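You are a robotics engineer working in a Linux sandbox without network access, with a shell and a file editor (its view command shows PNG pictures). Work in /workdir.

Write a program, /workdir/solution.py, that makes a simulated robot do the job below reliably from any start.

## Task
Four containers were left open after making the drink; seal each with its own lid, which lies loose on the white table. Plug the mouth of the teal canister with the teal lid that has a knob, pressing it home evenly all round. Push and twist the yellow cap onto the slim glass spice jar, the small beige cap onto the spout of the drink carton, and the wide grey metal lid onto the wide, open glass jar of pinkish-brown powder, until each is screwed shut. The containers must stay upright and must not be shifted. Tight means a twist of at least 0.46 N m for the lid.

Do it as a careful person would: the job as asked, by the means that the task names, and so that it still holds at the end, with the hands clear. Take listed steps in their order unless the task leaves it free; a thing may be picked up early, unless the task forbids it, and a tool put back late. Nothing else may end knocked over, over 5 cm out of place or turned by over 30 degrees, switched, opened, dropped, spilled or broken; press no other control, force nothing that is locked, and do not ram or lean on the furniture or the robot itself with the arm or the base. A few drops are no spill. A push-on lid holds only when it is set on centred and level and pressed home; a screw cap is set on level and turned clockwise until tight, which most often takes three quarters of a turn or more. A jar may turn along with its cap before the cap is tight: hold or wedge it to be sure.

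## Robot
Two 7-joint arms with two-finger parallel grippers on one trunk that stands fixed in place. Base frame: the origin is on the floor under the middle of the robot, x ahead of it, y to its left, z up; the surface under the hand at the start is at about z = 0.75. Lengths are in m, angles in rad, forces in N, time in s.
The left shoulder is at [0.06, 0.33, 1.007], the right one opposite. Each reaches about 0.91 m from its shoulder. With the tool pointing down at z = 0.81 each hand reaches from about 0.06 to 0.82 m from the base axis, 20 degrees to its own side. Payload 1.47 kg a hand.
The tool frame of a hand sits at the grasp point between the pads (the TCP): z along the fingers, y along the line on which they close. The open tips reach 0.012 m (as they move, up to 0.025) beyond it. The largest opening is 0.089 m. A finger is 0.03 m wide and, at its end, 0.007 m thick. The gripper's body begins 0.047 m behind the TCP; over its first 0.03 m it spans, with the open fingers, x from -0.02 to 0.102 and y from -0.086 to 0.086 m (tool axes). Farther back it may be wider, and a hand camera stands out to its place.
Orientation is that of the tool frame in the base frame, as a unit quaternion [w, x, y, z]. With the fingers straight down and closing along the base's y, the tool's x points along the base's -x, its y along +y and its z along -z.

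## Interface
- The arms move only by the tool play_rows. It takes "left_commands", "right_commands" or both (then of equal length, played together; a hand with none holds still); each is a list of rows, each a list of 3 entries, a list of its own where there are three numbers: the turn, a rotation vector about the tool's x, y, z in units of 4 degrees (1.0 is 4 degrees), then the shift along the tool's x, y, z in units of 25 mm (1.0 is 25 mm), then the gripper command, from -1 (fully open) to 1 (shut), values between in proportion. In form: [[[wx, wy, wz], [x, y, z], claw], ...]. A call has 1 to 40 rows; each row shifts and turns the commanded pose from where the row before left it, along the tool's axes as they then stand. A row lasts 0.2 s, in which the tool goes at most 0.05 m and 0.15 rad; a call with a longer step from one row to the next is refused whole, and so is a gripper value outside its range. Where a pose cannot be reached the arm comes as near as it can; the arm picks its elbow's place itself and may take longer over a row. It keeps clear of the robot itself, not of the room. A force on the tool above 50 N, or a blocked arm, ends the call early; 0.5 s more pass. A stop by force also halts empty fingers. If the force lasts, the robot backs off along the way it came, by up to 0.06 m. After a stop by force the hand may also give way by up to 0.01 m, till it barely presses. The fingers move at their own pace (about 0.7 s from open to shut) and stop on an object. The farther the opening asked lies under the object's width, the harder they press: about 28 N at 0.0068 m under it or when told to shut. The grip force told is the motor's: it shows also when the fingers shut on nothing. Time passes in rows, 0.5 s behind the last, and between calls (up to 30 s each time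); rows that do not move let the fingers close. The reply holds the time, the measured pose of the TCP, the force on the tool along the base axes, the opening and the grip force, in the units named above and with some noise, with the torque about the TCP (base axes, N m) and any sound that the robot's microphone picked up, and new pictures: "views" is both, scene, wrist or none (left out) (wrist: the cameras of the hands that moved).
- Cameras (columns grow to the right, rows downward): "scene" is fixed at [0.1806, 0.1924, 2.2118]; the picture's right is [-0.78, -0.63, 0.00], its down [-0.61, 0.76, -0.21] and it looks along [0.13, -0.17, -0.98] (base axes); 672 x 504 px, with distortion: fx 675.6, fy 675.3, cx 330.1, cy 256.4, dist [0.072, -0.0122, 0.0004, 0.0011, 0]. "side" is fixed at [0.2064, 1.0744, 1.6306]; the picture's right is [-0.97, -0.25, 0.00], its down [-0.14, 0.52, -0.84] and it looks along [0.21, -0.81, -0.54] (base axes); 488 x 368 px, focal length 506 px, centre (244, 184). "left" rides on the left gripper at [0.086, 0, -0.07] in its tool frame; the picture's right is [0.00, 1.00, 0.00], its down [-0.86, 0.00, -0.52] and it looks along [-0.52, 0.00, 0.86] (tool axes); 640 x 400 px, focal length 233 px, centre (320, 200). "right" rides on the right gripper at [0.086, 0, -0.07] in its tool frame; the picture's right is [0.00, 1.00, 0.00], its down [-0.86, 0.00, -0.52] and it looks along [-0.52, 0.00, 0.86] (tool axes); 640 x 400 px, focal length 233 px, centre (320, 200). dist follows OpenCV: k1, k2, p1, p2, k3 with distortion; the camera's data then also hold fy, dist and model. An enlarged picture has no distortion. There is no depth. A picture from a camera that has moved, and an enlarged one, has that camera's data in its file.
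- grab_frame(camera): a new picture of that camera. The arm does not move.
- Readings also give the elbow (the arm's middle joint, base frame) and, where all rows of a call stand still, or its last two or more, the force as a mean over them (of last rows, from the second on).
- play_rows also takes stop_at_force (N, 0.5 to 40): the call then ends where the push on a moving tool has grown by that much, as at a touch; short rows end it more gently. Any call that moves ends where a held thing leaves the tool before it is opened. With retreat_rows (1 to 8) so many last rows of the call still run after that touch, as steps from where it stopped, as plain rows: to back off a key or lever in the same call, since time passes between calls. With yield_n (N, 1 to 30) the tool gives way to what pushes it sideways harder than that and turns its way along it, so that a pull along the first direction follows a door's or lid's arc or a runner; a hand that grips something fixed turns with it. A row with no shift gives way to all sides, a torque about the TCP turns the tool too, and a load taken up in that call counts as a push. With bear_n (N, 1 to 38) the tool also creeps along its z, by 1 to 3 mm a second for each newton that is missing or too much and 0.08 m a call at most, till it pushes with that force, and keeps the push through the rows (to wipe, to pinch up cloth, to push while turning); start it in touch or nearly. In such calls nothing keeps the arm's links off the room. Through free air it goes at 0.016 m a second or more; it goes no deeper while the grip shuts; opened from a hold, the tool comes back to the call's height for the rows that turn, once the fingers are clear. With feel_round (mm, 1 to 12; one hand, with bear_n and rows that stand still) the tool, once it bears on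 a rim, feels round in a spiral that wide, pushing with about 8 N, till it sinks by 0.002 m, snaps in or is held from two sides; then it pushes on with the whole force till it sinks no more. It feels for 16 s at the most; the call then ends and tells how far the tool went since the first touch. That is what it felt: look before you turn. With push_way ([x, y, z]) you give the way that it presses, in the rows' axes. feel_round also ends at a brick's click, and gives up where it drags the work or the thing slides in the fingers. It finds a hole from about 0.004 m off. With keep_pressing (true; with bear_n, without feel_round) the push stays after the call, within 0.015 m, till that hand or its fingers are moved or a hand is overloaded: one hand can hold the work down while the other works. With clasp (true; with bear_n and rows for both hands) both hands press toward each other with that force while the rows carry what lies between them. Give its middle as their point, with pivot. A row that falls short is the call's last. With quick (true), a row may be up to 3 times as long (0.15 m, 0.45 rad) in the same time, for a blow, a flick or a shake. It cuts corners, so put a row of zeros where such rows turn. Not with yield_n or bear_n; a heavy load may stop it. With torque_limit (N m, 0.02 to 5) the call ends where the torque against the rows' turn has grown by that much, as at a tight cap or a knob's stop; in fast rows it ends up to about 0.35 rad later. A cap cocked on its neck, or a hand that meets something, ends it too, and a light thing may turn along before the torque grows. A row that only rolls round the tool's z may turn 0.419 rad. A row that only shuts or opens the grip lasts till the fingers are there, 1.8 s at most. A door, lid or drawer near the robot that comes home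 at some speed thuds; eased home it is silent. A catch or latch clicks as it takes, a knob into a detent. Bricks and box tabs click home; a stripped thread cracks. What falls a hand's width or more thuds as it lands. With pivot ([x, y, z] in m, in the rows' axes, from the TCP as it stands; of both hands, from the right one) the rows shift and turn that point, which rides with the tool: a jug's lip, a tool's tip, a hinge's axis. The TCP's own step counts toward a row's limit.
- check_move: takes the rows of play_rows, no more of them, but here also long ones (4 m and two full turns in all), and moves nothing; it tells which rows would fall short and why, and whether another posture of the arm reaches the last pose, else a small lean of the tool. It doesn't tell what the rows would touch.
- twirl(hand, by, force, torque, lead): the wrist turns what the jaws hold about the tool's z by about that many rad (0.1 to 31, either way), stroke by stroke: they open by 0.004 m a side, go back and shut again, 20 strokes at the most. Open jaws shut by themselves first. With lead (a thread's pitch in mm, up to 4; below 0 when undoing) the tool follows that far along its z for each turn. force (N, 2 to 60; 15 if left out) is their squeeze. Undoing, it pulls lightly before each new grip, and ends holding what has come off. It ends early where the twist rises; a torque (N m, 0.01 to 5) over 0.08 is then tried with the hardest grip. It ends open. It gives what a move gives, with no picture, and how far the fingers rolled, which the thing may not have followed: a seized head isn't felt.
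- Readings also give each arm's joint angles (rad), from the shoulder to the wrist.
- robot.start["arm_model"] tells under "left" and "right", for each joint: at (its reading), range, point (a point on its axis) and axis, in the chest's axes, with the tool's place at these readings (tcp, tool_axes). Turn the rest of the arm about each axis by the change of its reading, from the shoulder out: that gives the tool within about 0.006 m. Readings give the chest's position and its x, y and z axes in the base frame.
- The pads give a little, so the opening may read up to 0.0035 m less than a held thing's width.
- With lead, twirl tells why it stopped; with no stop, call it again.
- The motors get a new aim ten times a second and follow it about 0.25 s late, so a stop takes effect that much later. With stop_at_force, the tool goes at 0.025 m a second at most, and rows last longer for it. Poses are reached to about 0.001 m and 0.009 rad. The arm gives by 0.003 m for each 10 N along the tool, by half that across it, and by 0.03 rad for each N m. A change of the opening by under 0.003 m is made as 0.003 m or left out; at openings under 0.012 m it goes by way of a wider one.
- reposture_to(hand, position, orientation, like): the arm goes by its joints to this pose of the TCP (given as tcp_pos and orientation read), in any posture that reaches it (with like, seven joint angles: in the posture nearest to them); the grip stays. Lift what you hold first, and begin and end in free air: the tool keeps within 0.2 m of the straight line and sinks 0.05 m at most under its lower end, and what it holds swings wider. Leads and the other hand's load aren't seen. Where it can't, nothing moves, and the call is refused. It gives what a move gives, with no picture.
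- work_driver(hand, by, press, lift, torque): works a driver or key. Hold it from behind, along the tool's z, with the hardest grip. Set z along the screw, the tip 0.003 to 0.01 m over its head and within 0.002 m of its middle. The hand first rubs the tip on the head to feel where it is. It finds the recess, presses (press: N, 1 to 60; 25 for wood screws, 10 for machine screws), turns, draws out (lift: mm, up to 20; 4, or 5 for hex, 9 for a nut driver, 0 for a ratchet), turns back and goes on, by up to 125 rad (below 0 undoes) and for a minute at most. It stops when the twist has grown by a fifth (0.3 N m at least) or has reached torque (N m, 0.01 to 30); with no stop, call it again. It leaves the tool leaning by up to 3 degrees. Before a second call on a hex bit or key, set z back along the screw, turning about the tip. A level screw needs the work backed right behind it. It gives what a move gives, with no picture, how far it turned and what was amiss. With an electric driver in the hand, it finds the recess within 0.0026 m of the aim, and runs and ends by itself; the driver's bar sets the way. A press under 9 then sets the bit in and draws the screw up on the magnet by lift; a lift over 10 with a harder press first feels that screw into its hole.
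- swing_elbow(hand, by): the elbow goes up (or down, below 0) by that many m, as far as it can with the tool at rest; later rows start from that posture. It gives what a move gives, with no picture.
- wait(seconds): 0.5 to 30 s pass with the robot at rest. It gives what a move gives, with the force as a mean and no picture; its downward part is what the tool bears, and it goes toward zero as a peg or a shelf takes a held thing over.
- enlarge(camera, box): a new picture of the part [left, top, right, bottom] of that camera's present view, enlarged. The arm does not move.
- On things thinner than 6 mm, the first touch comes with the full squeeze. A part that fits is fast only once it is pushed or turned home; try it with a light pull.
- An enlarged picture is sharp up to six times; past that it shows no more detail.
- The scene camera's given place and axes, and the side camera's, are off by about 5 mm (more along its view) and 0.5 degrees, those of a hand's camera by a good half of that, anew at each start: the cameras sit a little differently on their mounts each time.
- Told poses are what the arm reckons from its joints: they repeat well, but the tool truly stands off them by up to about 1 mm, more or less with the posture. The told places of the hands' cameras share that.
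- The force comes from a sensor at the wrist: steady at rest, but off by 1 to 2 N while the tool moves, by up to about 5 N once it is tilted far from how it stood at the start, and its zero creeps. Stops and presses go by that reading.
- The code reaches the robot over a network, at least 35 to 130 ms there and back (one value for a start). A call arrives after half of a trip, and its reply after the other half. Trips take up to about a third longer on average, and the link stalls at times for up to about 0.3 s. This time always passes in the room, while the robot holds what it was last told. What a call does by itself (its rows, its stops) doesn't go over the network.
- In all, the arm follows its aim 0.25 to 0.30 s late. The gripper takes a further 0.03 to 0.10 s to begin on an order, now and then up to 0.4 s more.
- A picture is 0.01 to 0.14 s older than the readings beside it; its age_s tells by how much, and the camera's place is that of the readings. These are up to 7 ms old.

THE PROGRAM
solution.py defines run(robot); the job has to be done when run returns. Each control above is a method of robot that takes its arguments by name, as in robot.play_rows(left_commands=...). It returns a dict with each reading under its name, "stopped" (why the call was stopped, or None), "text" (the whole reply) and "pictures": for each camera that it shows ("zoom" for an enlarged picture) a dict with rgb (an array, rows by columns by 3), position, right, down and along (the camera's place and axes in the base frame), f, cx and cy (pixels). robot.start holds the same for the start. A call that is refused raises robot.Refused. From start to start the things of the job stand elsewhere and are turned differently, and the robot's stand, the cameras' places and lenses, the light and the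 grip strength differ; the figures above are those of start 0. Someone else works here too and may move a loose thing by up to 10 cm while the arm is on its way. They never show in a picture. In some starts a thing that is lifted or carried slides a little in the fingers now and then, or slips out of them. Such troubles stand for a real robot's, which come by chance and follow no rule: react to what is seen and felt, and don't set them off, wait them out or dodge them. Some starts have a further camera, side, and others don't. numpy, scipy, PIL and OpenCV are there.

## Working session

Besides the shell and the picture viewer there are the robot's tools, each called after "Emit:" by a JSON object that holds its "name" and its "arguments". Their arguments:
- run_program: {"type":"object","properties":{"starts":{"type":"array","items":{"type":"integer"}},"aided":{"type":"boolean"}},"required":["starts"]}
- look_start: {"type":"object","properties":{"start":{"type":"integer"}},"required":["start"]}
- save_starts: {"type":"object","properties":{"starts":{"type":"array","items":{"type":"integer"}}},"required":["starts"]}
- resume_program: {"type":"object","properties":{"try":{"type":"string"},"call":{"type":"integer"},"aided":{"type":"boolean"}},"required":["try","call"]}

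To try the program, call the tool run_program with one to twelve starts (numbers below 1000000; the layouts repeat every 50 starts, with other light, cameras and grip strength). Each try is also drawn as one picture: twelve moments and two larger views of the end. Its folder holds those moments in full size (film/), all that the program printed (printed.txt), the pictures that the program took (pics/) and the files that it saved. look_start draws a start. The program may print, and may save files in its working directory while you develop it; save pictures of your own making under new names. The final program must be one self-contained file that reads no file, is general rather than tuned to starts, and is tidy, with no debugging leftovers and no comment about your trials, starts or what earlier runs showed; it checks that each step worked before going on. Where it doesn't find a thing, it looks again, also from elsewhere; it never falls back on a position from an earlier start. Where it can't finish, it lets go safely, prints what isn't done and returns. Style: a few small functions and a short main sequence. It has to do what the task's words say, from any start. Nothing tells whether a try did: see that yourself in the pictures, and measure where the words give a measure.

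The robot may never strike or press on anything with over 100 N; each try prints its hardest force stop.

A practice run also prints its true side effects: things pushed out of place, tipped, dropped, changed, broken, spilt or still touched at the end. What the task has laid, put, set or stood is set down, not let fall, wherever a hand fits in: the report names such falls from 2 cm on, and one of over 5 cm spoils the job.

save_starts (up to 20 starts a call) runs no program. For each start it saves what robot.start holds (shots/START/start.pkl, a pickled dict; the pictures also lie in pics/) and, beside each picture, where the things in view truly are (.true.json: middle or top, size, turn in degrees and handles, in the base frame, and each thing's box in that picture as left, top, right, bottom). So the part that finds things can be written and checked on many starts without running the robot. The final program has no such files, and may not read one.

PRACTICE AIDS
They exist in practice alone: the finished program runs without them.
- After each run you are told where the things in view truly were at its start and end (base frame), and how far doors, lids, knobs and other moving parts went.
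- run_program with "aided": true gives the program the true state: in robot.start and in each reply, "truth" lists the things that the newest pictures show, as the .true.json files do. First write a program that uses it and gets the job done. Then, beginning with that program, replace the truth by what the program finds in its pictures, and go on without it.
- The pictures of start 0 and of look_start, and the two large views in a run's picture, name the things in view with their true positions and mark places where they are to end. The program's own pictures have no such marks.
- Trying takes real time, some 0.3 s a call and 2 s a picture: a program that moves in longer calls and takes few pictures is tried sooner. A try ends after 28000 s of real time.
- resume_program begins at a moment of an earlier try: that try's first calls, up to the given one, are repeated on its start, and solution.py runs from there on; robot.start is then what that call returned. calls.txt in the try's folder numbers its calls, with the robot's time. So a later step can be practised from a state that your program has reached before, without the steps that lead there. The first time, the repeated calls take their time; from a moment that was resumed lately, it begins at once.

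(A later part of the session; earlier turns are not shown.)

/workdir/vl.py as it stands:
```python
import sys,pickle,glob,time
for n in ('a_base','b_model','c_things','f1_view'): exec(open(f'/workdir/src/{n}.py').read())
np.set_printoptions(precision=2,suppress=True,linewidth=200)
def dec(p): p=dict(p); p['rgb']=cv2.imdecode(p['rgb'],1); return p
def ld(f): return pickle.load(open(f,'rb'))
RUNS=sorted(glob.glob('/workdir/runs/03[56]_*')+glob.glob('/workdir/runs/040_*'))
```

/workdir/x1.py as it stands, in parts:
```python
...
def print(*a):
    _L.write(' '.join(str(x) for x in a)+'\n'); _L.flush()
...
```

```bash
cd /workdir; cat src/g_steps.py
```

```text
SEARCH = [np.zeros(3)] + [radius * rot(UP * angle)[0] for radius, count in ((.0013, 6), (.0026, 12), (.004, 14))
                          for angle in np.linspace(0, 2 * np.pi, count, endpoint=False)]


def grip_pose(route, lid):
    return tips_at(lid.at(lid.grip_height), route.yaw, route.lean, lid.grip)


def grasp(arm, thing, pose):
    """Goes down to a pose with open jaws and shuts them on the thing."""
    arm.settle(shifted(pose, UP * .025))
    if arm.feel(pose) > .003:
        arm.barred.append(pose)
        raise Trouble(f"the hand met something on its way down to the {thing.name}")
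    arm.jaws(0)
    check_grip(arm, thing)


def check_grip(arm, thing):
    if not arm.holds(thing):
        raise Trouble(f"the {thing.name} is not between the fingers")


def take(route, lid, eyes):
    """Looks at a lid from afar and from close by, and grips it; gives the place of its foot in the hand."""
    arm = route.arm
    arm.enter(route, lid.grip + .018)
    eyes.locate(arm, lid)
    arm.move(shifted(grip_pose(route, lid), UP * .05))
    eyes.locate(arm, lid)
    grasp(arm, lid, grip_pose(route, lid))
    return (lid.place - arm.pose[0]) @ arm.pose[1]


def set_on(route, job, foot, eyes):
    """Lowers the held lid level onto its container, and tries all round until it sinks over the rim."""
    arm, lid, container = route.arm, job.lid, job.container
    depth = container.height - job.seat
    arm.enter(route)
    for offsets in (SEARCH[:7], SEARCH):
        check_grip(arm, lid)
        eyes.locate(arm, container)
        job.origin = container.at(0)
        foot, axes = eyes.in_hand(arm, lid, foot, route.poses[0][1])
        home = container.at(job.seat) - axes @ foot, axes
        arm.move(shifted(home, UP * (depth + .03)))
        for offset in offsets:
            arm.settle(shifted(home, offset + UP * (depth + .004)))
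            arm.feel(shifted(home, offset - UP * .004), 4.0, .002)
            check_grip(arm, lid)
            if arm.pose[0][2] - home[0][2] < .002 + depth * .45:
                container.place[:2] = (arm.pose[0] + arm.pose[1] @ foot)[:2]
                lid.place, job.placed = container.at(job.seat), True
                return
        arm.move(shifted(home, UP * (depth + .03)), route.poses[2])
    raise Trouble(f"the {lid.name} does not go onto the {container.name}")


def carry(arms, job, things, eyes):
    """Brings a lid from the table onto its container; where that fails it is laid back."""
    pick, put = plan_carry(arms, job, things)
    foot, arm = take(pick, job.lid, eyes), pick.arm
    try:
        set_on(put, job, foot, eyes)
    except Trouble:
        if arm.holds(job.lid):
            arm.enter(pick)
            arm.move(shifted(grip_pose(pick, job.lid), UP * .025))
            arm.feel(shifted(grip_pose(pick, job.lid), UP * -.008))
        raise
    return put


def regrip(arms, job, things, eyes):
    """Takes hold again of a lid that is already on its container."""
    routes = [route for arm in arms for route in
              lid_routes(arm, job.lid, job.lid.place, LEANS, things, [job.container, job.lid], STROKES)]
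    if not routes:
        raise Trouble(f"no arm has room to reach the {job.lid.name}")
    route = max(routes, key=lambda option: option.score)
    take(route, job.lid, eyes)
    return route


def twist(route, job, force, goal, least, most):
    """Pushes on the gripped lid and turns it stroke by stroke, to between least and most rad in all.

    Ends with open jaws, and tells whether the twist has reached the goal.
    """
    arm, lid, torque = route.arm, job.lid, 0.0
    centre = lid.at(lid.height)

    def finished():
        return job.turned >= most or (torque >= goal and job.turned >= least)

    while True:
        arm.tare()
        start, angle = arm.pose, 0.0
        way = between(arm.aim, arm.strained(start, centre, UP * force), .005)
        while angle < route.stroke - .03 and not finished():
            step = min(max(np.clip((goal + .05 - torque) / 1.8, .09, .27), least - job.turned), route.stroke - angle)
            way += [arm.strained(turned(start, centre, part), centre, UP * force)
                    for part in np.linspace(angle, angle + step, int(step / .08) + 2)[1:]]
            if not arm.follow(way + way[-1:] * 3):
                raise Trouble(f"the twist on the {lid.name} was stopped ({arm.stopped})")
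            angle, job.turned, torque, way = angle + step, job.turned + step, arm.felt(centre)[1][2], []
        arm.relax()
        arm.jaws(lid.grip + .014)
        if finished():
            return torque >= goal
        pose = grip_pose(route, lid)
        arm.move(*[turned(pose, centre, part) for part in np.linspace(angle, 0, int(angle / .139) + 2)])
        arm.settle(pose)
        arm.jaws(0)
        check_grip(arm, lid)


def find_seated(arm, job, eyes):
    """Backs off from a lid that is on its container and checks where the two stand."""
    arm.move(shifted(arm.pose, UP * .05))
    eyes.locate(arm, job.lid)
    job.container.place = job.lid.at(-job.seat)
    if job.container.length:
        eyes.find_yaw(arm, job.container)


def touch(arm, pose):
    """Comes down on something that should be felt at the pose; gives how much higher it is."""
    arm.settle(shifted(pose, UP * .008))
    arm.tare()
    if arm.feel(shifted(pose, UP * -.007), step=.002) < .002:
        raise Trouble("there is nothing under the hand")
    return arm.pose[0][2] - pose[0][2]


def press(arm, point, peak, angle=0.0, shift=np.zeros(3)):
    """Presses straight down at a point, for a moment with the peak force, and turns about it and shifts meanwhile.

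    The arm yields sideways too, so its aim is corrected at a lower force first, until the push is plumb and even.
    Gives the twist that is felt afterwards for each newton of push.
    """
    pose, extra = arm.pose, np.zeros((2, 3))
    heading = np.cross(pose[1][:, 1], UP)
    steady = min(.028 / arm.model.give(arm.joints)[2, 2], 34)

    def play(forces, parts):
        way = []
        for force, part in zip(forces, parts):
            push, roll = extra @ rot(UP * angle * part)
            way.append(shifted(arm.strained(turned(pose, point, angle * part), point, UP * force + push, roll), shift * part))
        arm.follow(between(arm.aim, way[0], .005) + way[1:] + way[-1:] * 3)
        return arm.felt(point)

    for force in (14, steady, steady):
        felt, torque = play([force], [0])
        if arm.stopped:
            raise Trouble(f"the push was stopped ({arm.stopped})")
        extra += [UP * force - felt, -(torque @ heading) * heading]
    if abs(torque @ heading) > .015 * steady or felt[2] < .7 * steady:
        raise Trouble("the hand does not bear evenly")
    rows = np.arange(24)
    felt, torque = play(np.interp(rows, [0, 3, 14, 19], [steady, peak, peak, steady]), np.interp(rows, [3, 23], [0, 1]))
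    share = 0 if arm.stopped else torque[2] / felt[2]
    arm.relax()
    return share


def press_home(route, job, eyes):
    """Presses on the knob of a push-on lid with shut fingers; tells whether the lid is then right down."""
    arm, lid = route.arm, job.lid
    arm.release()
    find_seated(arm, job, eyes)
    arm.jaws(0)
    pose = tips_at(lid.at(lid.height), route.yaw, route.lean, 0, False)
    touch(arm, pose)
    press(arm, lid.at(lid.height), 42)
    return touch(arm, pose) < (.002 if arm.snapped else .001)


def tighten_held(arms, job, things, eyes):
    """One hand holds the container while the other twists the lid."""
    team = plan_teamwork(arms, job, things)
    if not team:
        return False
    (hold, turn), lid, container = team, job.lid, job.container
    hold.arm.enter(hold, container.grip + .025)
    eyes.locate(hold.arm, lid)
    grasp(hold.arm, container, shifted(hold.poses[0], lid.at(-job.seat) - container.place))
    take(turn, lid, eyes)
    return twist(turn, job, 0, TIGHT + .07, 0, job.turned + 6.5)


def tighten_pressed(arms, job, things, eyes):
    """Pins a jar to the table with a level hand on its lid, and twists."""
    routes, lid, peak = press_routes(arms, job, things), job.lid, 45.5
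    if not routes:
        return False
    route, arm = routes[0], routes[0].arm
    arm.enter(route, lid.grip - .023)
    arm.move(route.poses[1])
    planned, bias = lid.place, np.zeros(3)
    for attempt in range(3):
        touch(arm, shifted(route.poses[0], lid.place - planned))
        held = (lid.place - arm.pose[0]) @ arm.pose[1]
        # The jar drifts while it turns on the table, so the push steers it toward where it stood.
        steer = np.clip(job.origin - lid.place - bias, -.004, .004) * [1, 1, 0]
        # It also creeps round before the twist is read, so three quarters of that are left to be felt.
        tight = press(arm, lid.at(lid.height), peak, route.stroke, steer) * peak > .75 * TIGHT
        drift = (arm.pose[0] + arm.pose[1] @ held - lid.place) * [1, 1, 0]
        lid.place, bias = lid.place + drift, drift - steer
        log('   steer',steer*1000,'drift',drift*1000,_ts(arm,job))
        arm.move(shifted(arm.pose, UP * .008))
        if tight and attempt:
            break
    return tight


def tighten_gripped(arms, job, things, eyes):
    """Pins a carton to the table by its gripped cap, and twists."""
    return twist(regrip(arms, job, things, eyes), job, 22, TIGHT, 0, job.turned + .5)


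def clear_hands(arms):
    """Lets go and takes the hands away, the higher one first."""
    for arm in sorted(arms, key=lambda each: -each.pose[0][2]):
        if arm.route:
            arm.release()
            arm.park()


def seal(arms, job, things, eyes):
    """One try at one container; tells whether it is shut."""
    if not job.snug:
        route = (regrip if job.placed else carry)(arms, job, things, eyes)
        if not job.screwed:
            return press_home(route, job, eyes)
        # A jar may turn along for part of the way, and is left to; the carton is not.
        twist(route, job, 15, .11, 3.6 if job.container.length else 6.2, 6.2)
        find_seated(route.arm, job, eyes)
        job.snug = True
    ways = [tighten_held, tighten_gripped if job.container.length else tighten_pressed]
    if job.container.radius > .035:     # wide enough for the table's friction to hold it
        ways.reverse()
    for way in ways:
        clear_hands(arms)
        if way(arms, job, things, eyes):
            return True
    return False
```

```bash
cd /workdir; cat src/e_arm.py; cat dev_aided.py dev_run.py dev_log.py build_aided.sh
```

```text
class Arm:
    """One arm: its latest readings, the pose it is told to hold, and its basic moves."""

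    def __init__(self, robot, name):
        self.robot, self.name, self.model = robot, name, Model(robot.start, name)
        self.claw, self.route, self.snapped, self.zero = -1.0, None, False, np.zeros((2, 3))
        self.barred = []        # poses that it turned out not to reach
        self.read(robot.start)
        self.aim = self.pose

    def read(self, reply):
        w, x, y, z = reply[self.name + "_orientation"]
        self.pose = np.array(reply[self.name + "_tcp_pos"]), Rotation.from_quat([x, y, z, w]).as_matrix()
        self.joints = np.array(reply[self.name + "_joint angles"])
        self.width = reply[self.name + "_gripper_width"]
        self.load = np.array([reply[self.name + "_wrist_force"], reply[self.name + "_ft_torque"]])
        self.stopped = reply.get("stopped")
        for line in reply.get("text", "").splitlines():
            if line.startswith("heard:") and ("snap" in line or "pop" in line):
                self.snapped = line.rfind("snap") > line.rfind("pop")

    def follow(self, poses, **options):
        """Plays the poses, one to a row; tells whether the call ran to its end."""
        for first in range(0, len(poses), 40):
            rows, (place, axes) = [], self.aim
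            for pose in poses[first:first + 40]:
                turn, shift = rotvec(axes.T @ pose[1]) / np.radians(4), (pose[0] - place) @ axes / .025
                rows.append([turn.tolist(), shift.tolist(), self.claw])
                place, axes = pose
            self.read(self.robot.play_rows(**{self.name + "_commands": rows}, **options))
            self.aim = self.pose if self.stopped else (place, axes)
            if self.stopped:
                return False
        return True

    def move(self, *poses, step=.04):
        """Through free air, by straight lines."""
        way = [pose for start, end in zip((self.aim,) + poses, poses) for pose in between(start, end, step)]
        if not self.follow(way) or np.linalg.norm(self.pose[0] - poses[-1][0]) > .012:
            self.aim, self.barred = self.pose, self.barred + list(poses) * (not self.stopped)
            raise Trouble(f"the {self.name} hand did not get where it was sent ({self.stopped})")

    def settle(self, pose):
        """Moves, and makes good what the arm falls short by."""
        self.move(pose)
        for _ in range(2):
            if np.linalg.norm(self.pose[0] - pose[0]) > .0006 or np.linalg.norm(self.pose[1] - pose[1]) > .008:
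                self.aim = self.pose
                self.move(pose)

    def feel(self, pose, force=3.0, step=.004):
        """Moves until something is touched; tells how far the hand is then from the pose."""
        self.follow(between(self.aim, pose, step), stop_at_force=force)
        return np.linalg.norm(self.pose[0] - pose[0])

    def jaws(self, width):
        self.claw = float(np.clip(1 - 2 * width / OPEN, -1, 1))
        self.follow([self.aim])

    def holds(self, thing):
        return self.claw == 1 and abs(self.width + .001 - thing.grip) < .004

    def release(self):
        """Stops pushing, and opens the jaws if they were told to grip."""
        self.relax()
        if self.claw == 1:
            self.jaws(self.width + .018)

    def tare(self):
        """Takes the present load, at rest, as zero."""
        self.follow([self.aim] * 3)
        self.zero = self.load @ self.pose[1]

    def felt(self, point):
        """Force on the hand and torque about a point, since the last tare."""
        force, torque = self.load - self.zero @ self.pose[1].T
        return force, torque + np.cross(self.pose[0] - point, force)

    def strained(self, pose, point, force, torque=(0, 0, 0)):
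        """What the yielding arm must be told so that it stays at the pose under this load at the point."""
        (joints,), _ = self.model.solve(pose[0], pose[1][None], self.joints[None], 6)
        give = self.model.give(joints) @ np.r_[force, torque + np.cross(point - pose[0], force)]
        return pose[0] - give[:3], rot(-give[3:]) @ pose[1]

    def relax(self):
        """Stops pushing and stays where the hand is."""
        self.follow(between(self.aim, self.pose, .005))

    def reposture(self, pose, joints):
        """By the joints to a pose; tells whether the arm found a way."""
        x, y, z, w = Rotation.from_matrix(pose[1]).as_quat()
        try:
            self.read(self.robot.reposture_to(hand=self.name, position=pose[0].tolist(),
                                              orientation=[w, x, y, z], like=joints.tolist()))
        except self.robot.Refused:
            return False
        self.aim = self.pose
        if self.stopped:
            raise Trouble(f"the {self.name} arm was stopped on its way ({self.stopped})")
        return True

    def travel(self, pose, joints):
        """From one pose at travel height to another; if need be by way of an upright upper arm, where it unwinds."""
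        if self.reposture(pose, joints):
            return
        first, _, third, _, roll, bend, spin = self.joints
        heading = np.angle(np.exp(1j * (first + third)))
        for step in ([first, 0, third, 1.3, roll, bend, spin], [heading, 0, 0, 1.3, roll, bend, spin],
                     [heading, 0, 0, 1.3, 0, 1.5, 0]):
            (place,), (axes,) = self.model.chain(np.array([step]))[:2]
            self.reposture((place, axes), np.array(step))
        if not self.reposture(pose, joints):
            self.barred.append(pose)
            raise Trouble(f"the {self.name} arm finds no way")

    def visit(self, place, yaw, lean):
        """Goes to a pose at travel height in the plain posture."""
        self.leave()
        pose = np.array(place), tool(yaw, lean)
        self.travel(pose, self.model.solve(pose[0], pose[1][None], self.model.seeds(pose[0])[:1], 30)[0][0])

    def park(self):
        self.visit([.3, self.model.side * .47, 1.17], self.model.side * .4, 0)

    def enter(self, route, width=None):
        """Goes in along a route as far as the pose that looks at the work, with the jaws set to a width if one is given."""
        self.leave()
        if width:
            self.jaws(width)
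        self.travel(route.poses[-1], route.joints[-1])
        self.route = route
        self.move(route.poses[-2])

    def leave(self):
        """Straight up, and back out along the route by which it came."""
        if self.route:
            _, over, look, entry = self.route.poses
            lifted = shifted(self.pose, UP * max(0, over[0][2] - self.pose[0][2]))
            self.route, self.aim = None, self.pose
            self.move(lifted, look, entry)


def keep(p): return {k:(cv2.imencode('.png',v)[1] if k=='rgb' else v) for k,v in p.items()}
OFFS={'yellow cap':(0,0),'beige cap':(-.07,-.5),'grey lid':(.08,.09),'teal lid':(.15,-.18)}
class Eyes:
    def __init__(s,robot): s.robot=robot; s.n=0
    def shoot(s,arm,thing,what,**more):
        o=s.robot.grab_frame(camera=arm.name); pic=o['pictures'][arm.name]
        c=thing.at(thing.height) if what!='held' else arm.pose[0]+arm.pose[1]@more['foot']+UP*thing.height/2
        d=c-pic['position']; z=d@pic['along']; u=pic['cx']+pic['f']*(d@pic['right'])/z; v=pic['cy']+pic['f']*(d@pic['down'])/z; r=pic['f']*(max(thing.radius,thing.length*1.2)+.025)/z
        zo=s.robot.enlarge(camera=arm.name,box=[int(np.clip(u-r,0,600)),int(np.clip(v-r,0,360)),int(np.clip(u+r,40,640)),int(np.clip(v+r,40,400))])
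        s.n+=1; pickle.dump(dict(what=what,name=thing.name,arm=arm.name,pose=arm.pose,width=arm.width,pic=keep(pic),zoom=keep(zo['pictures']['zoom']),truth=dict(TRUTH),guess=thing.place.copy(),**more),open(f'look_{s.n:02d}.pkl','wb'))
    def put(s,thing):
        t=TRUTH[thing.name]; thing.place=np.r_[t['centre'][:2],thing.place[2] if thing.place is not None else TABLE]; thing.yaw=np.radians(t['yaw'])
    def locate(s,arm,thing):
        planned=thing.place.copy(); s.shoot(arm,thing,'loc'); s.put(thing)
        if np.linalg.norm(thing.place-planned)>.015: raise Trouble(f'{thing.name} moved {thing.place-planned}')
    def find_yaw(s,arm,thing): s.shoot(arm,thing,'yaw'); s.put(thing)
    def in_hand(s,arm,lid,foot,axes):
        s.shoot(arm,lid,'held',foot=foot); t=TRUTH[lid.name]; f=(np.array(t['centre'])-UP*lid.height/2-arm.pose[0])@arm.pose[1]
        log('   in hand',(f-foot)*1000,'tilt',t['tilt']); return f,axes
    def survey(s,arms,things):
        out=[]
        for a in arms:
            a.jaws(OPEN)
            for i,(x,y,z,yaw,lean) in enumerate(((.4,.2,1.2,0,.5),(.64,.2,1.15,0,.6))):
                a.visit([x,y*a.model.side,z],yaw,lean); d=dict(arm=a.name,pose=a.pose,width=a.width,pic=keep(s.robot.grab_frame(camera=a.name)['pictures'][a.name]),tiles=[])
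                if not s.n:
                    for box in ([0,0,320,200],[320,0,640,200],[0,200,320,400],[320,200,640,400])+([160,190,480,390],)*(i==0): d['tiles'].append(keep(s.robot.enlarge(camera=a.name,box=box)['pictures']['zoom']))
                out.append(d)
            a.park()
        s.n+=1; pickle.dump(dict(views=out,truth=dict(TRUTH)),open(f'survey_{s.n:02d}.pkl','wb'))
        o=[np.array(TRUTH[n]['centre'][:2])-b for n,b in OFFS.items() if n in TRUTH][0]
        for n,b in OFFS.items(): TRUTH.setdefault(n,dict(centre=list(o+b)+[0],yaw=0,tilt=0))
        for t in things: s.put(t)
def run(robot):
    robot=Spy(robot); arms=[Arm(robot,'left'),Arm(robot,'right')]; eyes=Eyes(robot)
    jobs=make_jobs(); things=[t for j in jobs for t in (j.lid,j.container)]
    eyes.survey(arms,things)
    for j in jobs:
        if ONLY and j.lid.name not in ONLY: continue
        for attempt in range(3):
            try:
                if attempt: eyes.survey(arms,[t for k in jobs if not k.placed for t in (k.lid,k.container)])
                j.done=seal(arms,j,things,eyes); log('JOB',j.lid.name,j.done); break
            except Trouble as e: log('TROUBLE',e,tstate(j.container.name,j.lid.name))
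            except Exception: log(traceback.format_exc()); return
            finally: clear_hands(arms)
import json,pickle,traceback
np.set_printoptions(precision=4,suppress=True,linewidth=200)
_L=open('log.txt','w'); SEEN=set(); TRUTH={}; CLOCK=[0,0]
def log(*a):
    _L.write(f'[{CLOCK[1]} {CLOCK[0]:.0f}s] '+' '.join(str(x) for x in a)+'\n'); _L.flush()
def note(o):
    for t in o.get('truth',[]) or []:
        if 'size' not in t: continue
        n=t['name']
        if n=='lid':
            n={27:'beige cap',39:'yellow cap',61:'grey lid',112:'teal lid'}.get(int(round(t['size'][0]*1000)),'lid?')
            if n=='grey lid' and t['centre'][2]==.859 and t['yaw']==-82: continue
        TRUTH[{'almond drink carton':'carton','carob jar':'wide jar'}.get(n,n)]=t
class Spy:
    def __init__(s,r): s._r=r; s.start=r.start; s.Refused=r.Refused; note(r.start)
    def __getattr__(s,n):
        f=getattr(s._r,n)
        def g(**k):
            CLOCK[1]+=1
            try: o=f(**k)
            except s.Refused as e: log('REFUSED',n,str(e)[:200]); raise
            note(o); CLOCK[0]=o.get('time_s',CLOCK[0])
            x=[l for l in o.get('text','').split('\n') if n not in('enlarge','grab_frame') and not l.startswith(('left_','right_','chest','time_s','head pan','left joints','right joints','truth')) and len(l)<400 and l.strip() and l not in SEEN and 'as much as was asked' not in l]
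            SEEN.update(l for l in x if 'so far' in l)
            if x: log('   TEXT:',n,[l[:150] for l in x])
            return o
        return g
def traced(name,show=lambda *a:''):
    f=globals()[name]
    def g(*a,**k):
        r=f(*a,**k); log(name,show(r,*a)); return r
    globals()[name]=g
def rname(r): return f'{r.arm.name[0]} y{np.degrees(r.yaw):.0f} l{r.lean} s{r.stroke:.1f} {r.score:.1f}'
def tstate(*names): return ' '.join(f"{n[:4]} {np.round(np.array(TRUTH[n]['centre'])*1000).astype(int)} y{TRUTH[n]['yaw']:.0f} t{TRUTH[n]['tilt']}" for n in names if n in TRUTH)+(f" rel {(TRUTH[names[1]]['yaw']-TRUTH[names[0]]['yaw'])%360}" if len(names)==2 and all(n in TRUTH for n in names) else '')
cd /workdir; cat src/a_base.py src/b_model.py src/c_things.py src/d_plan.py src/e_arm.py src/g_steps.py dev_log.py dev_aided.py dev_trace.py dev_run.py > solution.py; echo "ONLY=${1:-[]}" >> solution.py
```

```bash
cd /workdir; cat src/d_plan.py; cat src/b_model.py | head -70; cat dev_trace.py
```

```text
@dataclass
class Route:
    """A way out from a working pose to travel height; the hand goes in along it backward."""
    arm: object
    yaw: float
    lean: float
    poses: list
    joints: np.ndarray = None
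    score: float = 0
    stroke: float = 0


def way_out(arm, pose, rise, upright=None):
    """Working pose, the pose over it, the pose that looks at it, and the entry at travel height."""
    over = shifted(pose, UP * rise)
    look = shifted(pose, (pose[1] if upright is None else upright) @ [-.03, 0, -.14])
    look[0][2] = max(look[0][2], over[0][2])
    inward = (arm.model.shoulder - look[0]) * [1, 1, 0]
    inward *= .6 * max(0, 1 - .42 / np.linalg.norm(inward))
    return [pose, over, look, shifted(look, inward + UP * max(0, TRAVEL - look[0][2]))]


def clearance(centres, radii, things, target=None):
    """The least room round each set of balls; the fingers may touch the table and the target."""
    body = np.ones(len(radii), bool)
    body[[0, 1, 5, 6]] = False
    room = (centres[..., 2] - radii - TABLE)[:, body].min(1)
    for thing in things:
        gap = thing.distance(centres) - radii
        room = np.minimum(room, gap[:, body].min(1) + .01 if thing in target else gap.min(1))
    return room


def rate(model, joints, width, things, target):
    """How comfortable postures are: room to all things, and to joint limits and a stretched elbow; below 0 is unfit."""
    limits = np.minimum(joints - model.low, model.high - joints).min(1)
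    centres, radii = model.bulk(joints, width)
    own = np.linalg.norm(np.maximum(centres - model.shoulder, [-9, -9, 0]), axis=2) - radii
    other, pole = ((np.linalg.norm(centres[..., :2] - axis, axis=2) - radii).min(1)
                   for axis in (model.shoulder[:2] * [1, -1], POLE))
    return np.min([(clearance(centres, radii, things, target) - .008) / .025, (other - .17) / .05, (pole - .07) / .05,
                   (own[:, :len(model.HAND)].min(1) - .1) / .05, (limits - .05) / .25, (joints[:, 3] - .4) / .6,
                   np.ones(len(joints))], 0)


def feasible(routes, width, things, target, strokes=()):
    """Those of one arm's routes that it can follow, each in its best posture and with its longest stroke, best first."""
    model, barred = routes[0].arm.model, routes[0].arm.barred
    routes = [route for route in routes if not any(near(pose, bad) for pose in route.poses for bad in barred)]
    if not routes:
        return []
    joints = np.vstack([model.seeds(route.poses[0][0]) for route in routes])
    index = np.arange(len(joints)) * len(routes) // len(joints)
    places, turns = (np.array([[pose[i] for pose in route.poses] for route in routes]) for i in (0, 1))
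    joints, reached = model.solve(places[index, 0], turns[index, 0], joints, 30)
    score = np.where(reached, rate(model, joints, width, things, target), -1)
    index, joints, score = index[score > 0], joints[score > 0], score[score > 0]
    if not len(index):
        return []
    way = [joints]
    for leg in range(1, places.shape[1]):
        for part in (.25, .5, .75, 1):
            goal = places[index, leg - 1] * (1 - part) + places[index, leg] * part
            joints, reached = model.solve(goal, turns[index, 0], joints, 6)
            score = np.minimum(score, np.where(reached, rate(model, joints, width, things, target), -1))
            way.append(joints)
    stroke, joints, worst = np.zeros(len(index)), way[0], score
    for angle in strokes:
        turn, centre = rot(-UP * angle), target[0].place
        joints, reached = model.solve(centre + (places[index, 0] - centre) @ turn.T, turn @ turns[index, 0], joints, 6)
        worst = np.minimum(worst, np.where(reached, rate(model, joints, width, things, target), -1))
        longer = worst > (0 if angle == strokes[0] else .7 * np.maximum(score, 0))
        score = worst if angle == strokes[0] else score
        stroke[longer] = angle
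        way.insert(0, np.where(longer[:, None], joints, way[0]))
    way = np.stack(way, 1)
    wound = np.abs(way[:, -1, [2, 4]]) @ [.1, .06]
    found = [Route(routes[i].arm, routes[i].yaw, routes[i].lean, routes[i].poses, way[n],
                   score[n] + .4 * stroke[n] - .3 * routes[i].lean - wound[n], stroke[n])
             for n, i in enumerate(index) if score[n] > 0]
    return sorted(found, key=lambda route: -route.score)


HEADINGS = np.radians(np.arange(0, 360, 10))
LEANS = (0, .35, .6, .8, .95)
STROKES = np.arange(.4, 1.45, .2)


def lid_routes(arm, lid, foot, leans, things, target, strokes=()):
    """Ways to a lid whose foot is at the given point, with the fingers beside it."""
    grip = foot + UP * lid.grip_height
    routes = [Route(arm, yaw, lean, way_out(arm, tips_at(grip, yaw, lean, lid.grip), .05))
              for lean in leans for yaw in HEADINGS]
    return feasible(routes, lid.grip + .018, things, target, strokes)


def plan_carry(arms, job, things):
    """Routes to the lid and to its container for one arm at one lean, so that the lid stays level."""
    pairs = []
    for arm in arms:
        picks = lid_routes(arm, job.lid, job.lid.place, LEANS, things, [job.lid])
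        puts = lid_routes(arm, job.lid, job.container.at(job.seat), LEANS, things, [job.container, job.lid],
                          STROKES if job.screwed else ())
        pairs += [(pick, put) for pick in picks[::-1] for put in puts if pick.lean == put.lean]
    if not pairs:
        raise Trouble(f"no arm has room to carry the {job.lid.name} to the {job.container.name}")
    return max(pairs, key=lambda pair: pair[0].score + pair[1].score)


def press_routes(arms, job, things):
    """Ways for a level hand to lay the knuckles of its fingers across a lid that is on its container, best first."""
    lid, found = job.lid, []
    others = [thing for thing in things if thing not in (lid, job.container)]
    for arm in arms:
        routes = []
        for yaw in np.radians(np.arange(-90, 91, 5)):
            axes = tool(yaw, 1.55)
            pose = lid.at(lid.height) + axes @ [.017, 0, .014], axes
            routes.append(Route(arm, yaw, 0, way_out(arm, pose, .03, tool(yaw, .5))))
        found += feasible(routes, lid.grip - .023, others, [lid], (.15, .3))
    return sorted(found, key=lambda route: -route.score)


def hold_routes(arm, container, things):
    """Ways for a hand that lies nearly level to take a container by its sides; a box is taken by its near end."""
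    if container.length:
        options = product(container.yaw + np.array([0, np.pi]), (.7, .9, 1.1, 1.3, 1.5), (0, np.pi), (0, .03, .05))
    else:
        options = product(np.radians(np.arange(-140, 141, 10)), (.95, 1.1, 1.25, 1.4), (0,), (-.012, 0, .012))
    routes = []
    for yaw, lean, spin, higher in options:
        axes = tool(yaw, lean) @ rot(UP * spin)
        place = container.at(container.grip_height + higher) - max(.009, container.length - .012) * axes[:, 2] * [1, 1, 0]
        routes.append(Route(arm, yaw, lean, way_out(arm, (place, axes), .03, tool(yaw, lean / 2))))
    return feasible(routes, min(OPEN, container.grip + .025), things, [container])


def plan_teamwork(arms, job, things):
    """Routes for one hand to hold the container and for the other to twist its lid, or None."""
    best, best_score = None, -np.inf
    for holder, twister in (arms, arms[::-1]):
        holds = hold_routes(holder, job.container, things)
        twists = holds and lid_routes(twister, job.lid, job.lid.place, LEANS + (1.1, 1.25), things, [job.container, job.lid], (.2, .4, .6))
        if not twists:
            continue
        ways = np.array([twist.joints[[0, 1, 2, 6, 10, -1]] for twist in twists])
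        centres, radii = twister.model.bulk(ways.reshape(-1, 7), job.lid.grip + .018)
        berth = .03 * (np.arange(len(radii)) >= len(Model.HAND))    # the robot keeps its forearms farther apart
        for hold in holds[::len(holds) // 150 + 1]:
            (held,), sizes = holder.model.bulk(hold.joints[:1], job.container.grip)
            gaps = np.linalg.norm(centres[:, :, None] - held, axis=3) - radii[:, None] - sizes
            gaps -= np.maximum(berth[:, None], berth)
            room = gaps.reshape(len(twists), -1).min(1)
            scores = hold.score + np.array([twist.score for twist in twists]) + np.minimum(room / .02, 1)
            scores[room < .006] = -np.inf
            if scores.max() > best_score:
                best, best_score = (hold, twists[scores.argmax()]), scores.max()
    return best


class Model:
    """Kinematics, give and bulk of one arm; works on many postures at once."""
    STIFFNESS = np.array([1255, 1255, 700, 700, 700, 940, 940.0])
    # Balls that fill the hand (x, y, z, radius in tool axes) and how far each moves out with the opening.
    HAND = np.array([[0, .012, -.012, .014, .5], [0, .018, -.035, .016, .5], [0, .032, -.058, .027, .38],
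                     [0, .03, -.072, .03, 0], [0, .025, -.112, .042, 0], [0, 0, -.068, .027, 0], [.082, 0, -.066, .027, 0],
                     [.055, 0, -.115, .022, 0], [0, 0, -.155, .044, 0], [0, 0, -.2, .046, 0], [0, 0, -.247, .05, 0]])
    HAND = np.vstack([HAND[:5] * [1, -1, 1, 1, -1], HAND])

    def __init__(self, start, name):
        model = start["arm_model"][name]
        chest, axes = np.array(start["chest position"]), np.array(start["chest axes"])
        self.at, (self.low, self.high) = np.array(model["at"]), np.array(model["range"]).T
        self.points, self.axes = np.array(model["point"]) @ axes + chest, np.array(model["axis"]) @ axes
        self.axes /= np.linalg.norm(self.axes, axis=1, keepdims=True)
        self.tcp, self.tool = model["tcp"] @ axes + chest, rot(rotvec((model["tool_axes"] @ axes).T))
        self.shoulder, self.side = self.points[0], np.sign(self.points[0, 1])

    def chain(self, joints):
        """TCP, tool axes, Jacobian, joint places and joint axes for rows of joint angles."""
        turn, shift = np.tile(np.eye(3), (len(joints), 1, 1)), np.zeros((len(joints), 3))
        points, axes = [], []
        for point, axis, angle in zip(self.points, self.axes, (joints - self.at).T):
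            points.append(turn @ point + shift)
            axes.append(turn @ axis)
            turn = turn @ rot(angle[:, None] * axis)
            shift = points[-1] - turn @ point
        tcp, points, axes = turn @ self.tcp + shift, np.stack(points, 1), np.stack(axes, 1)
        jacobian = np.concatenate([np.cross(axes, tcp[:, None] - points), axes], 2).transpose(0, 2, 1)
        return tcp, turn @ self.tool, jacobian, points, axes

    def solve(self, places, turns, joints, rounds):
        """Joint angles near the given ones that reach the poses, and which of them do."""
        weight = np.array([1, 1, 1, .3, .3, .3])
        for _ in range(rounds):
            tcp, axes, jacobian = self.chain(joints)[:3]
            miss = weight * np.hstack([places - tcp, rotvec(turns @ axes.transpose(0, 2, 1))])
            jacobian = weight[:, None] * jacobian
            back = jacobian.transpose(0, 2, 1)
            step = (back @ np.linalg.solve(jacobian @ back + 1e-4 * np.eye(6), miss[..., None]))[..., 0]
            joints = np.clip(joints + step / np.maximum(1, np.abs(step).max(1, keepdims=True) / .5), self.low, self.high)
        return joints, np.linalg.norm(miss, axis=1) < 5e-4

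    def seeds(self, place):
        """Postures to start the search from: elbow up, the wrist rolled five ways."""
        heading = -self.side * np.arctan2(*(place - self.shoulder)[1::-1])
        return np.array([[heading, .3, 0, 1.6, roll, 1, spin] for roll, spin in
                         ((0, 0), (1.5, 1.5), (-1.5, -1.5), (2.6, 2.6), (-2.6, -2.6))])

    def give(self, joints):
        """How far the tool yields to a force and a torque, as a 6 x 6 matrix."""
        _, (axes,), (jacobian,) = self.chain(joints[None])[:3]
        give = jacobian / self.STIFFNESS @ jacobian.T
        give[:3, :3] += axes @ np.diag([.00015, .00015, .0003]) @ axes.T
        give[3:, 3:] += .025 * np.eye(3)
        return give

    def bulk(self, joints, width):
        """Centres and radii of balls that fill the hand and the forearm."""
        tcp, axes, _, points, joint_axes = self.chain(joints)
        hand = tcp[:, None] + (self.HAND[:, :3] + np.outer(self.HAND[:, 4], [0, width, 0])) @ axes.transpose(0, 2, 1)
        elbow, wrist, across = points[:, 3], points[:, 4], .045 * joint_axes[:, 5]
        forearm = [elbow + (wrist - elbow) * part for part in (0, .25, .5)]
        forearm += [elbow + (wrist - elbow) * part + side * across for part in (.78, 1) for side in (-1, 1)]
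        return np.concatenate([hand, np.stack(forearm, 1)], 1), np.r_[self.HAND[:, 3], .08, .075, .06, [.048] * 4]


traced('plan_carry',lambda r,*a:rname(r[0])+' | '+rname(r[1]))
traced('plan_teamwork',lambda r,*a:r and rname(r[0])+' | '+rname(r[1]))
traced('press_routes',lambda r,*a:r and rname(r[0]))
def _ts(arm,j):
    if not getattr(arm.robot,'blind',0): arm.robot.grab_frame(camera=arm.name)
    return tstate(j.container.name,j.lid.name)
traced('set_on',lambda r,rt,j,*a:tstate(j.container.name))
traced('twist',lambda r,rt,j,*a:f'{r} turned {j.turned:.1f} tq {rt.arm.last} '+_ts(rt.arm,j))
traced('tighten_pressed',lambda r,arms,j,*a:f'{r} '+''.join(_ts(x,j) for x in arms if x.route))
traced('press_home',lambda r,rt,j,*a:f'{r} snap {rt.arm.snapped} '+_ts(rt.arm,j))
traced('touch',lambda r,*a:f'{r*1000:.1f}'); traced('press',lambda r,a,p,pk,*x:f'{r*pk:.2f}')
_felt=Arm.felt
def felt(s,p):
    r=_felt(s,p); s.last=(getattr(s,'last',[])+[round(float(r[1][2]),2)])[-5:]; return r
Arm.felt=felt
_feel=Arm.feel
def feel(s,p,force=3.0,step=.004):
    r=_feel(s,p,force,step)
    if force==4: log('   peck',f'{(s.pose[0][2]-p[0][2])*1000-4:.1f}')
    return r
Arm.feel=feel
```

View /workdir/start0/pics/000_scene.png

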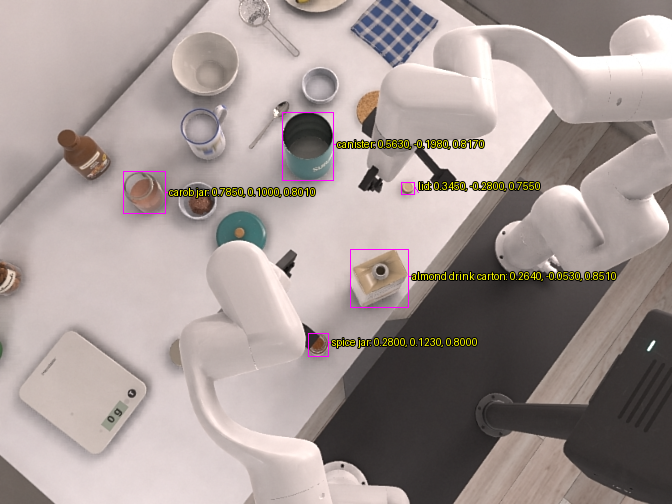

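```bash
cd /workdir; cat > v2.py <<'E'
from vl import *
from collections import Counter
C=Counter()
for r in RUNS:
    for f in sorted(glob.glob(r+'/look_*.pkl')):
        d=ld(f); C[d['what'],d['name']]+=1
print(len(RUNS),[r.split('/')[-1] for r in RUNS]); print(sorted(C.items()))
d=ld(RUNS[0]+'/look_02.pkl'); print({k:v for k,v in d['zoom'].items() if k!='rgb'}, dec(d['zoom'])['rgb'].shape); print(d['truth']['teal lid'])
E
python v2.py; cat lk.py; python lk.py v/a.png 8 $(ls runs/036_start3*/look_*.pkl | head -32); ls runs | tail -30
```

```text
22 ['035_start15', '035_start32', '035_start7', '035_start9', '036_start0', '036_start10', '036_start12', '036_start13', '036_start22', '036_start24', '036_start26', '036_start29', '036_start30', '036_start4', '036_start59', '036_start65', '040_start12', '040_start24', '040_start29', '040_start30', '040_start59', '040_start65']
[(('held', 'beige cap'), 20), (('held', 'grey lid'), 25), (('held', 'teal lid'), 16), (('held', 'yellow cap'), 19), (('loc', 'beige cap'), 102), (('loc', 'canister'), 16), (('loc', 'carton'), 20), (('loc', 'grey lid'), 78), (('loc', 'spice jar'), 19), (('loc', 'teal lid'), 48), (('loc', 'wide jar'), 25), (('loc', 'yellow cap'), 84), (('yaw', 'carton'), 16)]
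{'position': array([0.72, 0.03, 1.02]), 'right': array([ 0.5 , -0.87,  0.  ]), 'down': array([-0.85, -0.49,  0.19]), 'along': array([-0.16, -0.1 , -0.98]), 'f': 550.8, 'cx': 317.6, 'cy': 357.4, 'age_s': 0.021} (400, 640, 3)
{'name': 'lid', 'centre': [0.734, 0.04, 0.772], 'size': [0.112, 0.112, 0.044], 'yaw': -90.0, 'tilt': 0, 'foot_top_z': [0.75, 0.794], 'handles': [[0.734, 0.04, 0.789]]}
import pickle,cv2,numpy as np,sys,glob
def load(f):
    d=pickle.load(open(f,'rb'))
    for k in ('pic','zoom'):
        if k in d: d[k]['rgb']=cv2.imdecode(d[k]['rgb'],1)
    return d
if __name__=='__main__':
    ims=[]
    for f in sys.argv[3:]:
        d=load(f); z=d['zoom']['rgb']; print(f[-11:],d['what'],d['name'],z.shape,round(d['zoom']['f']),end=' | ')
        h,w=z.shape[:2]; s=min(h,w); z=z[(h-s)//2:(h+s)//2,(w-s)//2:(w+s)//2]
        ims.append(cv2.resize(z[...,::-1],(300,300),interpolation=cv2.INTER_AREA))
    c=int(sys.argv[2]); ims+=[ims[0]*0]*(-len(ims)%c)
    cv2.imwrite(sys.argv[1],np.vstack([np.hstack(ims[i:i+c]) for i in range(0,len(ims),c)]))
look_02.pkl loc teal lid (400, 640, 3) 538 | look_03.pkl loc teal lid (400, 640, 3) 386 | look_04.pkl loc canister (400, 640, 3) 620 | look_05.pkl held teal lid (400, 640, 3) 327 | look_06.pkl loc teal lid (400, 640, 3) 391 | look_07.pkl loc yellow cap (400, 640, 3) 970 | look_08.pkl loc yellow cap (400, 640, 3) 690 | look_09.pkl loc spice jar (400, 640, 3) 940 | look_10.pkl held yellow cap (400, 640, 3) 538 | look_11.pkl loc yellow cap (400, 640, 3) 705 | look_12.pkl loc yellow cap (400, 640, 3) 922 | look_13.pkl loc yellow cap (400, 640, 3) 1001 | look_14.pkl loc yellow cap (400, 640, 3) 751 | look_15.pkl loc beige cap (400, 640, 3) 1164 | look_16.pkl loc beige cap (400, 640, 3) 895 | look_17.pkl loc carton (400, 640, 3) 582 |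 look_18.pkl held beige cap (400, 640, 3) 665 | look_19.pkl loc carton (400, 640, 3) 585 | look_20.pkl held beige cap (400, 640, 3) 665 | look_22.pkl loc beige cap (400, 640, 3) 1149 | look_23.pkl loc beige cap (400, 640, 3) 831 | look_24.pkl loc carton (400, 640, 3) 571 | look_25.pkl held beige cap (400, 640, 3) 638 | look_26.pkl loc carton (400, 640, 3) 571 | look_27.pkl held beige cap (400, 640, 3) 633 | look_28.pkl loc beige cap (400, 640, 3) 831 | look_29.pkl yaw carton (400, 640, 3) 414 | look_30.pkl loc beige cap (400, 640, 3) 1178 | look_31.pkl loc beige cap (400, 640, 3) 1149 | look_32.pkl loc beige cap (400, 640, 3) 831 | look_33.pkl loc grey lid (400, 640, 3) 776 | look_34.pkl loc grey lid (400, 640, 3) 557 | 032_start5
032_start7
032_start9
033_start7
034_start9
035_start15
035_start32
035_start7
035_start9
036_start0
036_start10
036_start12
036_start13
036_start22
036_start24
036_start26
036_start29
036_start30
036_start4
036_start59
036_start65
037_start12
038_start26
039_start24
040_start12
040_start24
040_start29
040_start30
040_start59
040_start65
```

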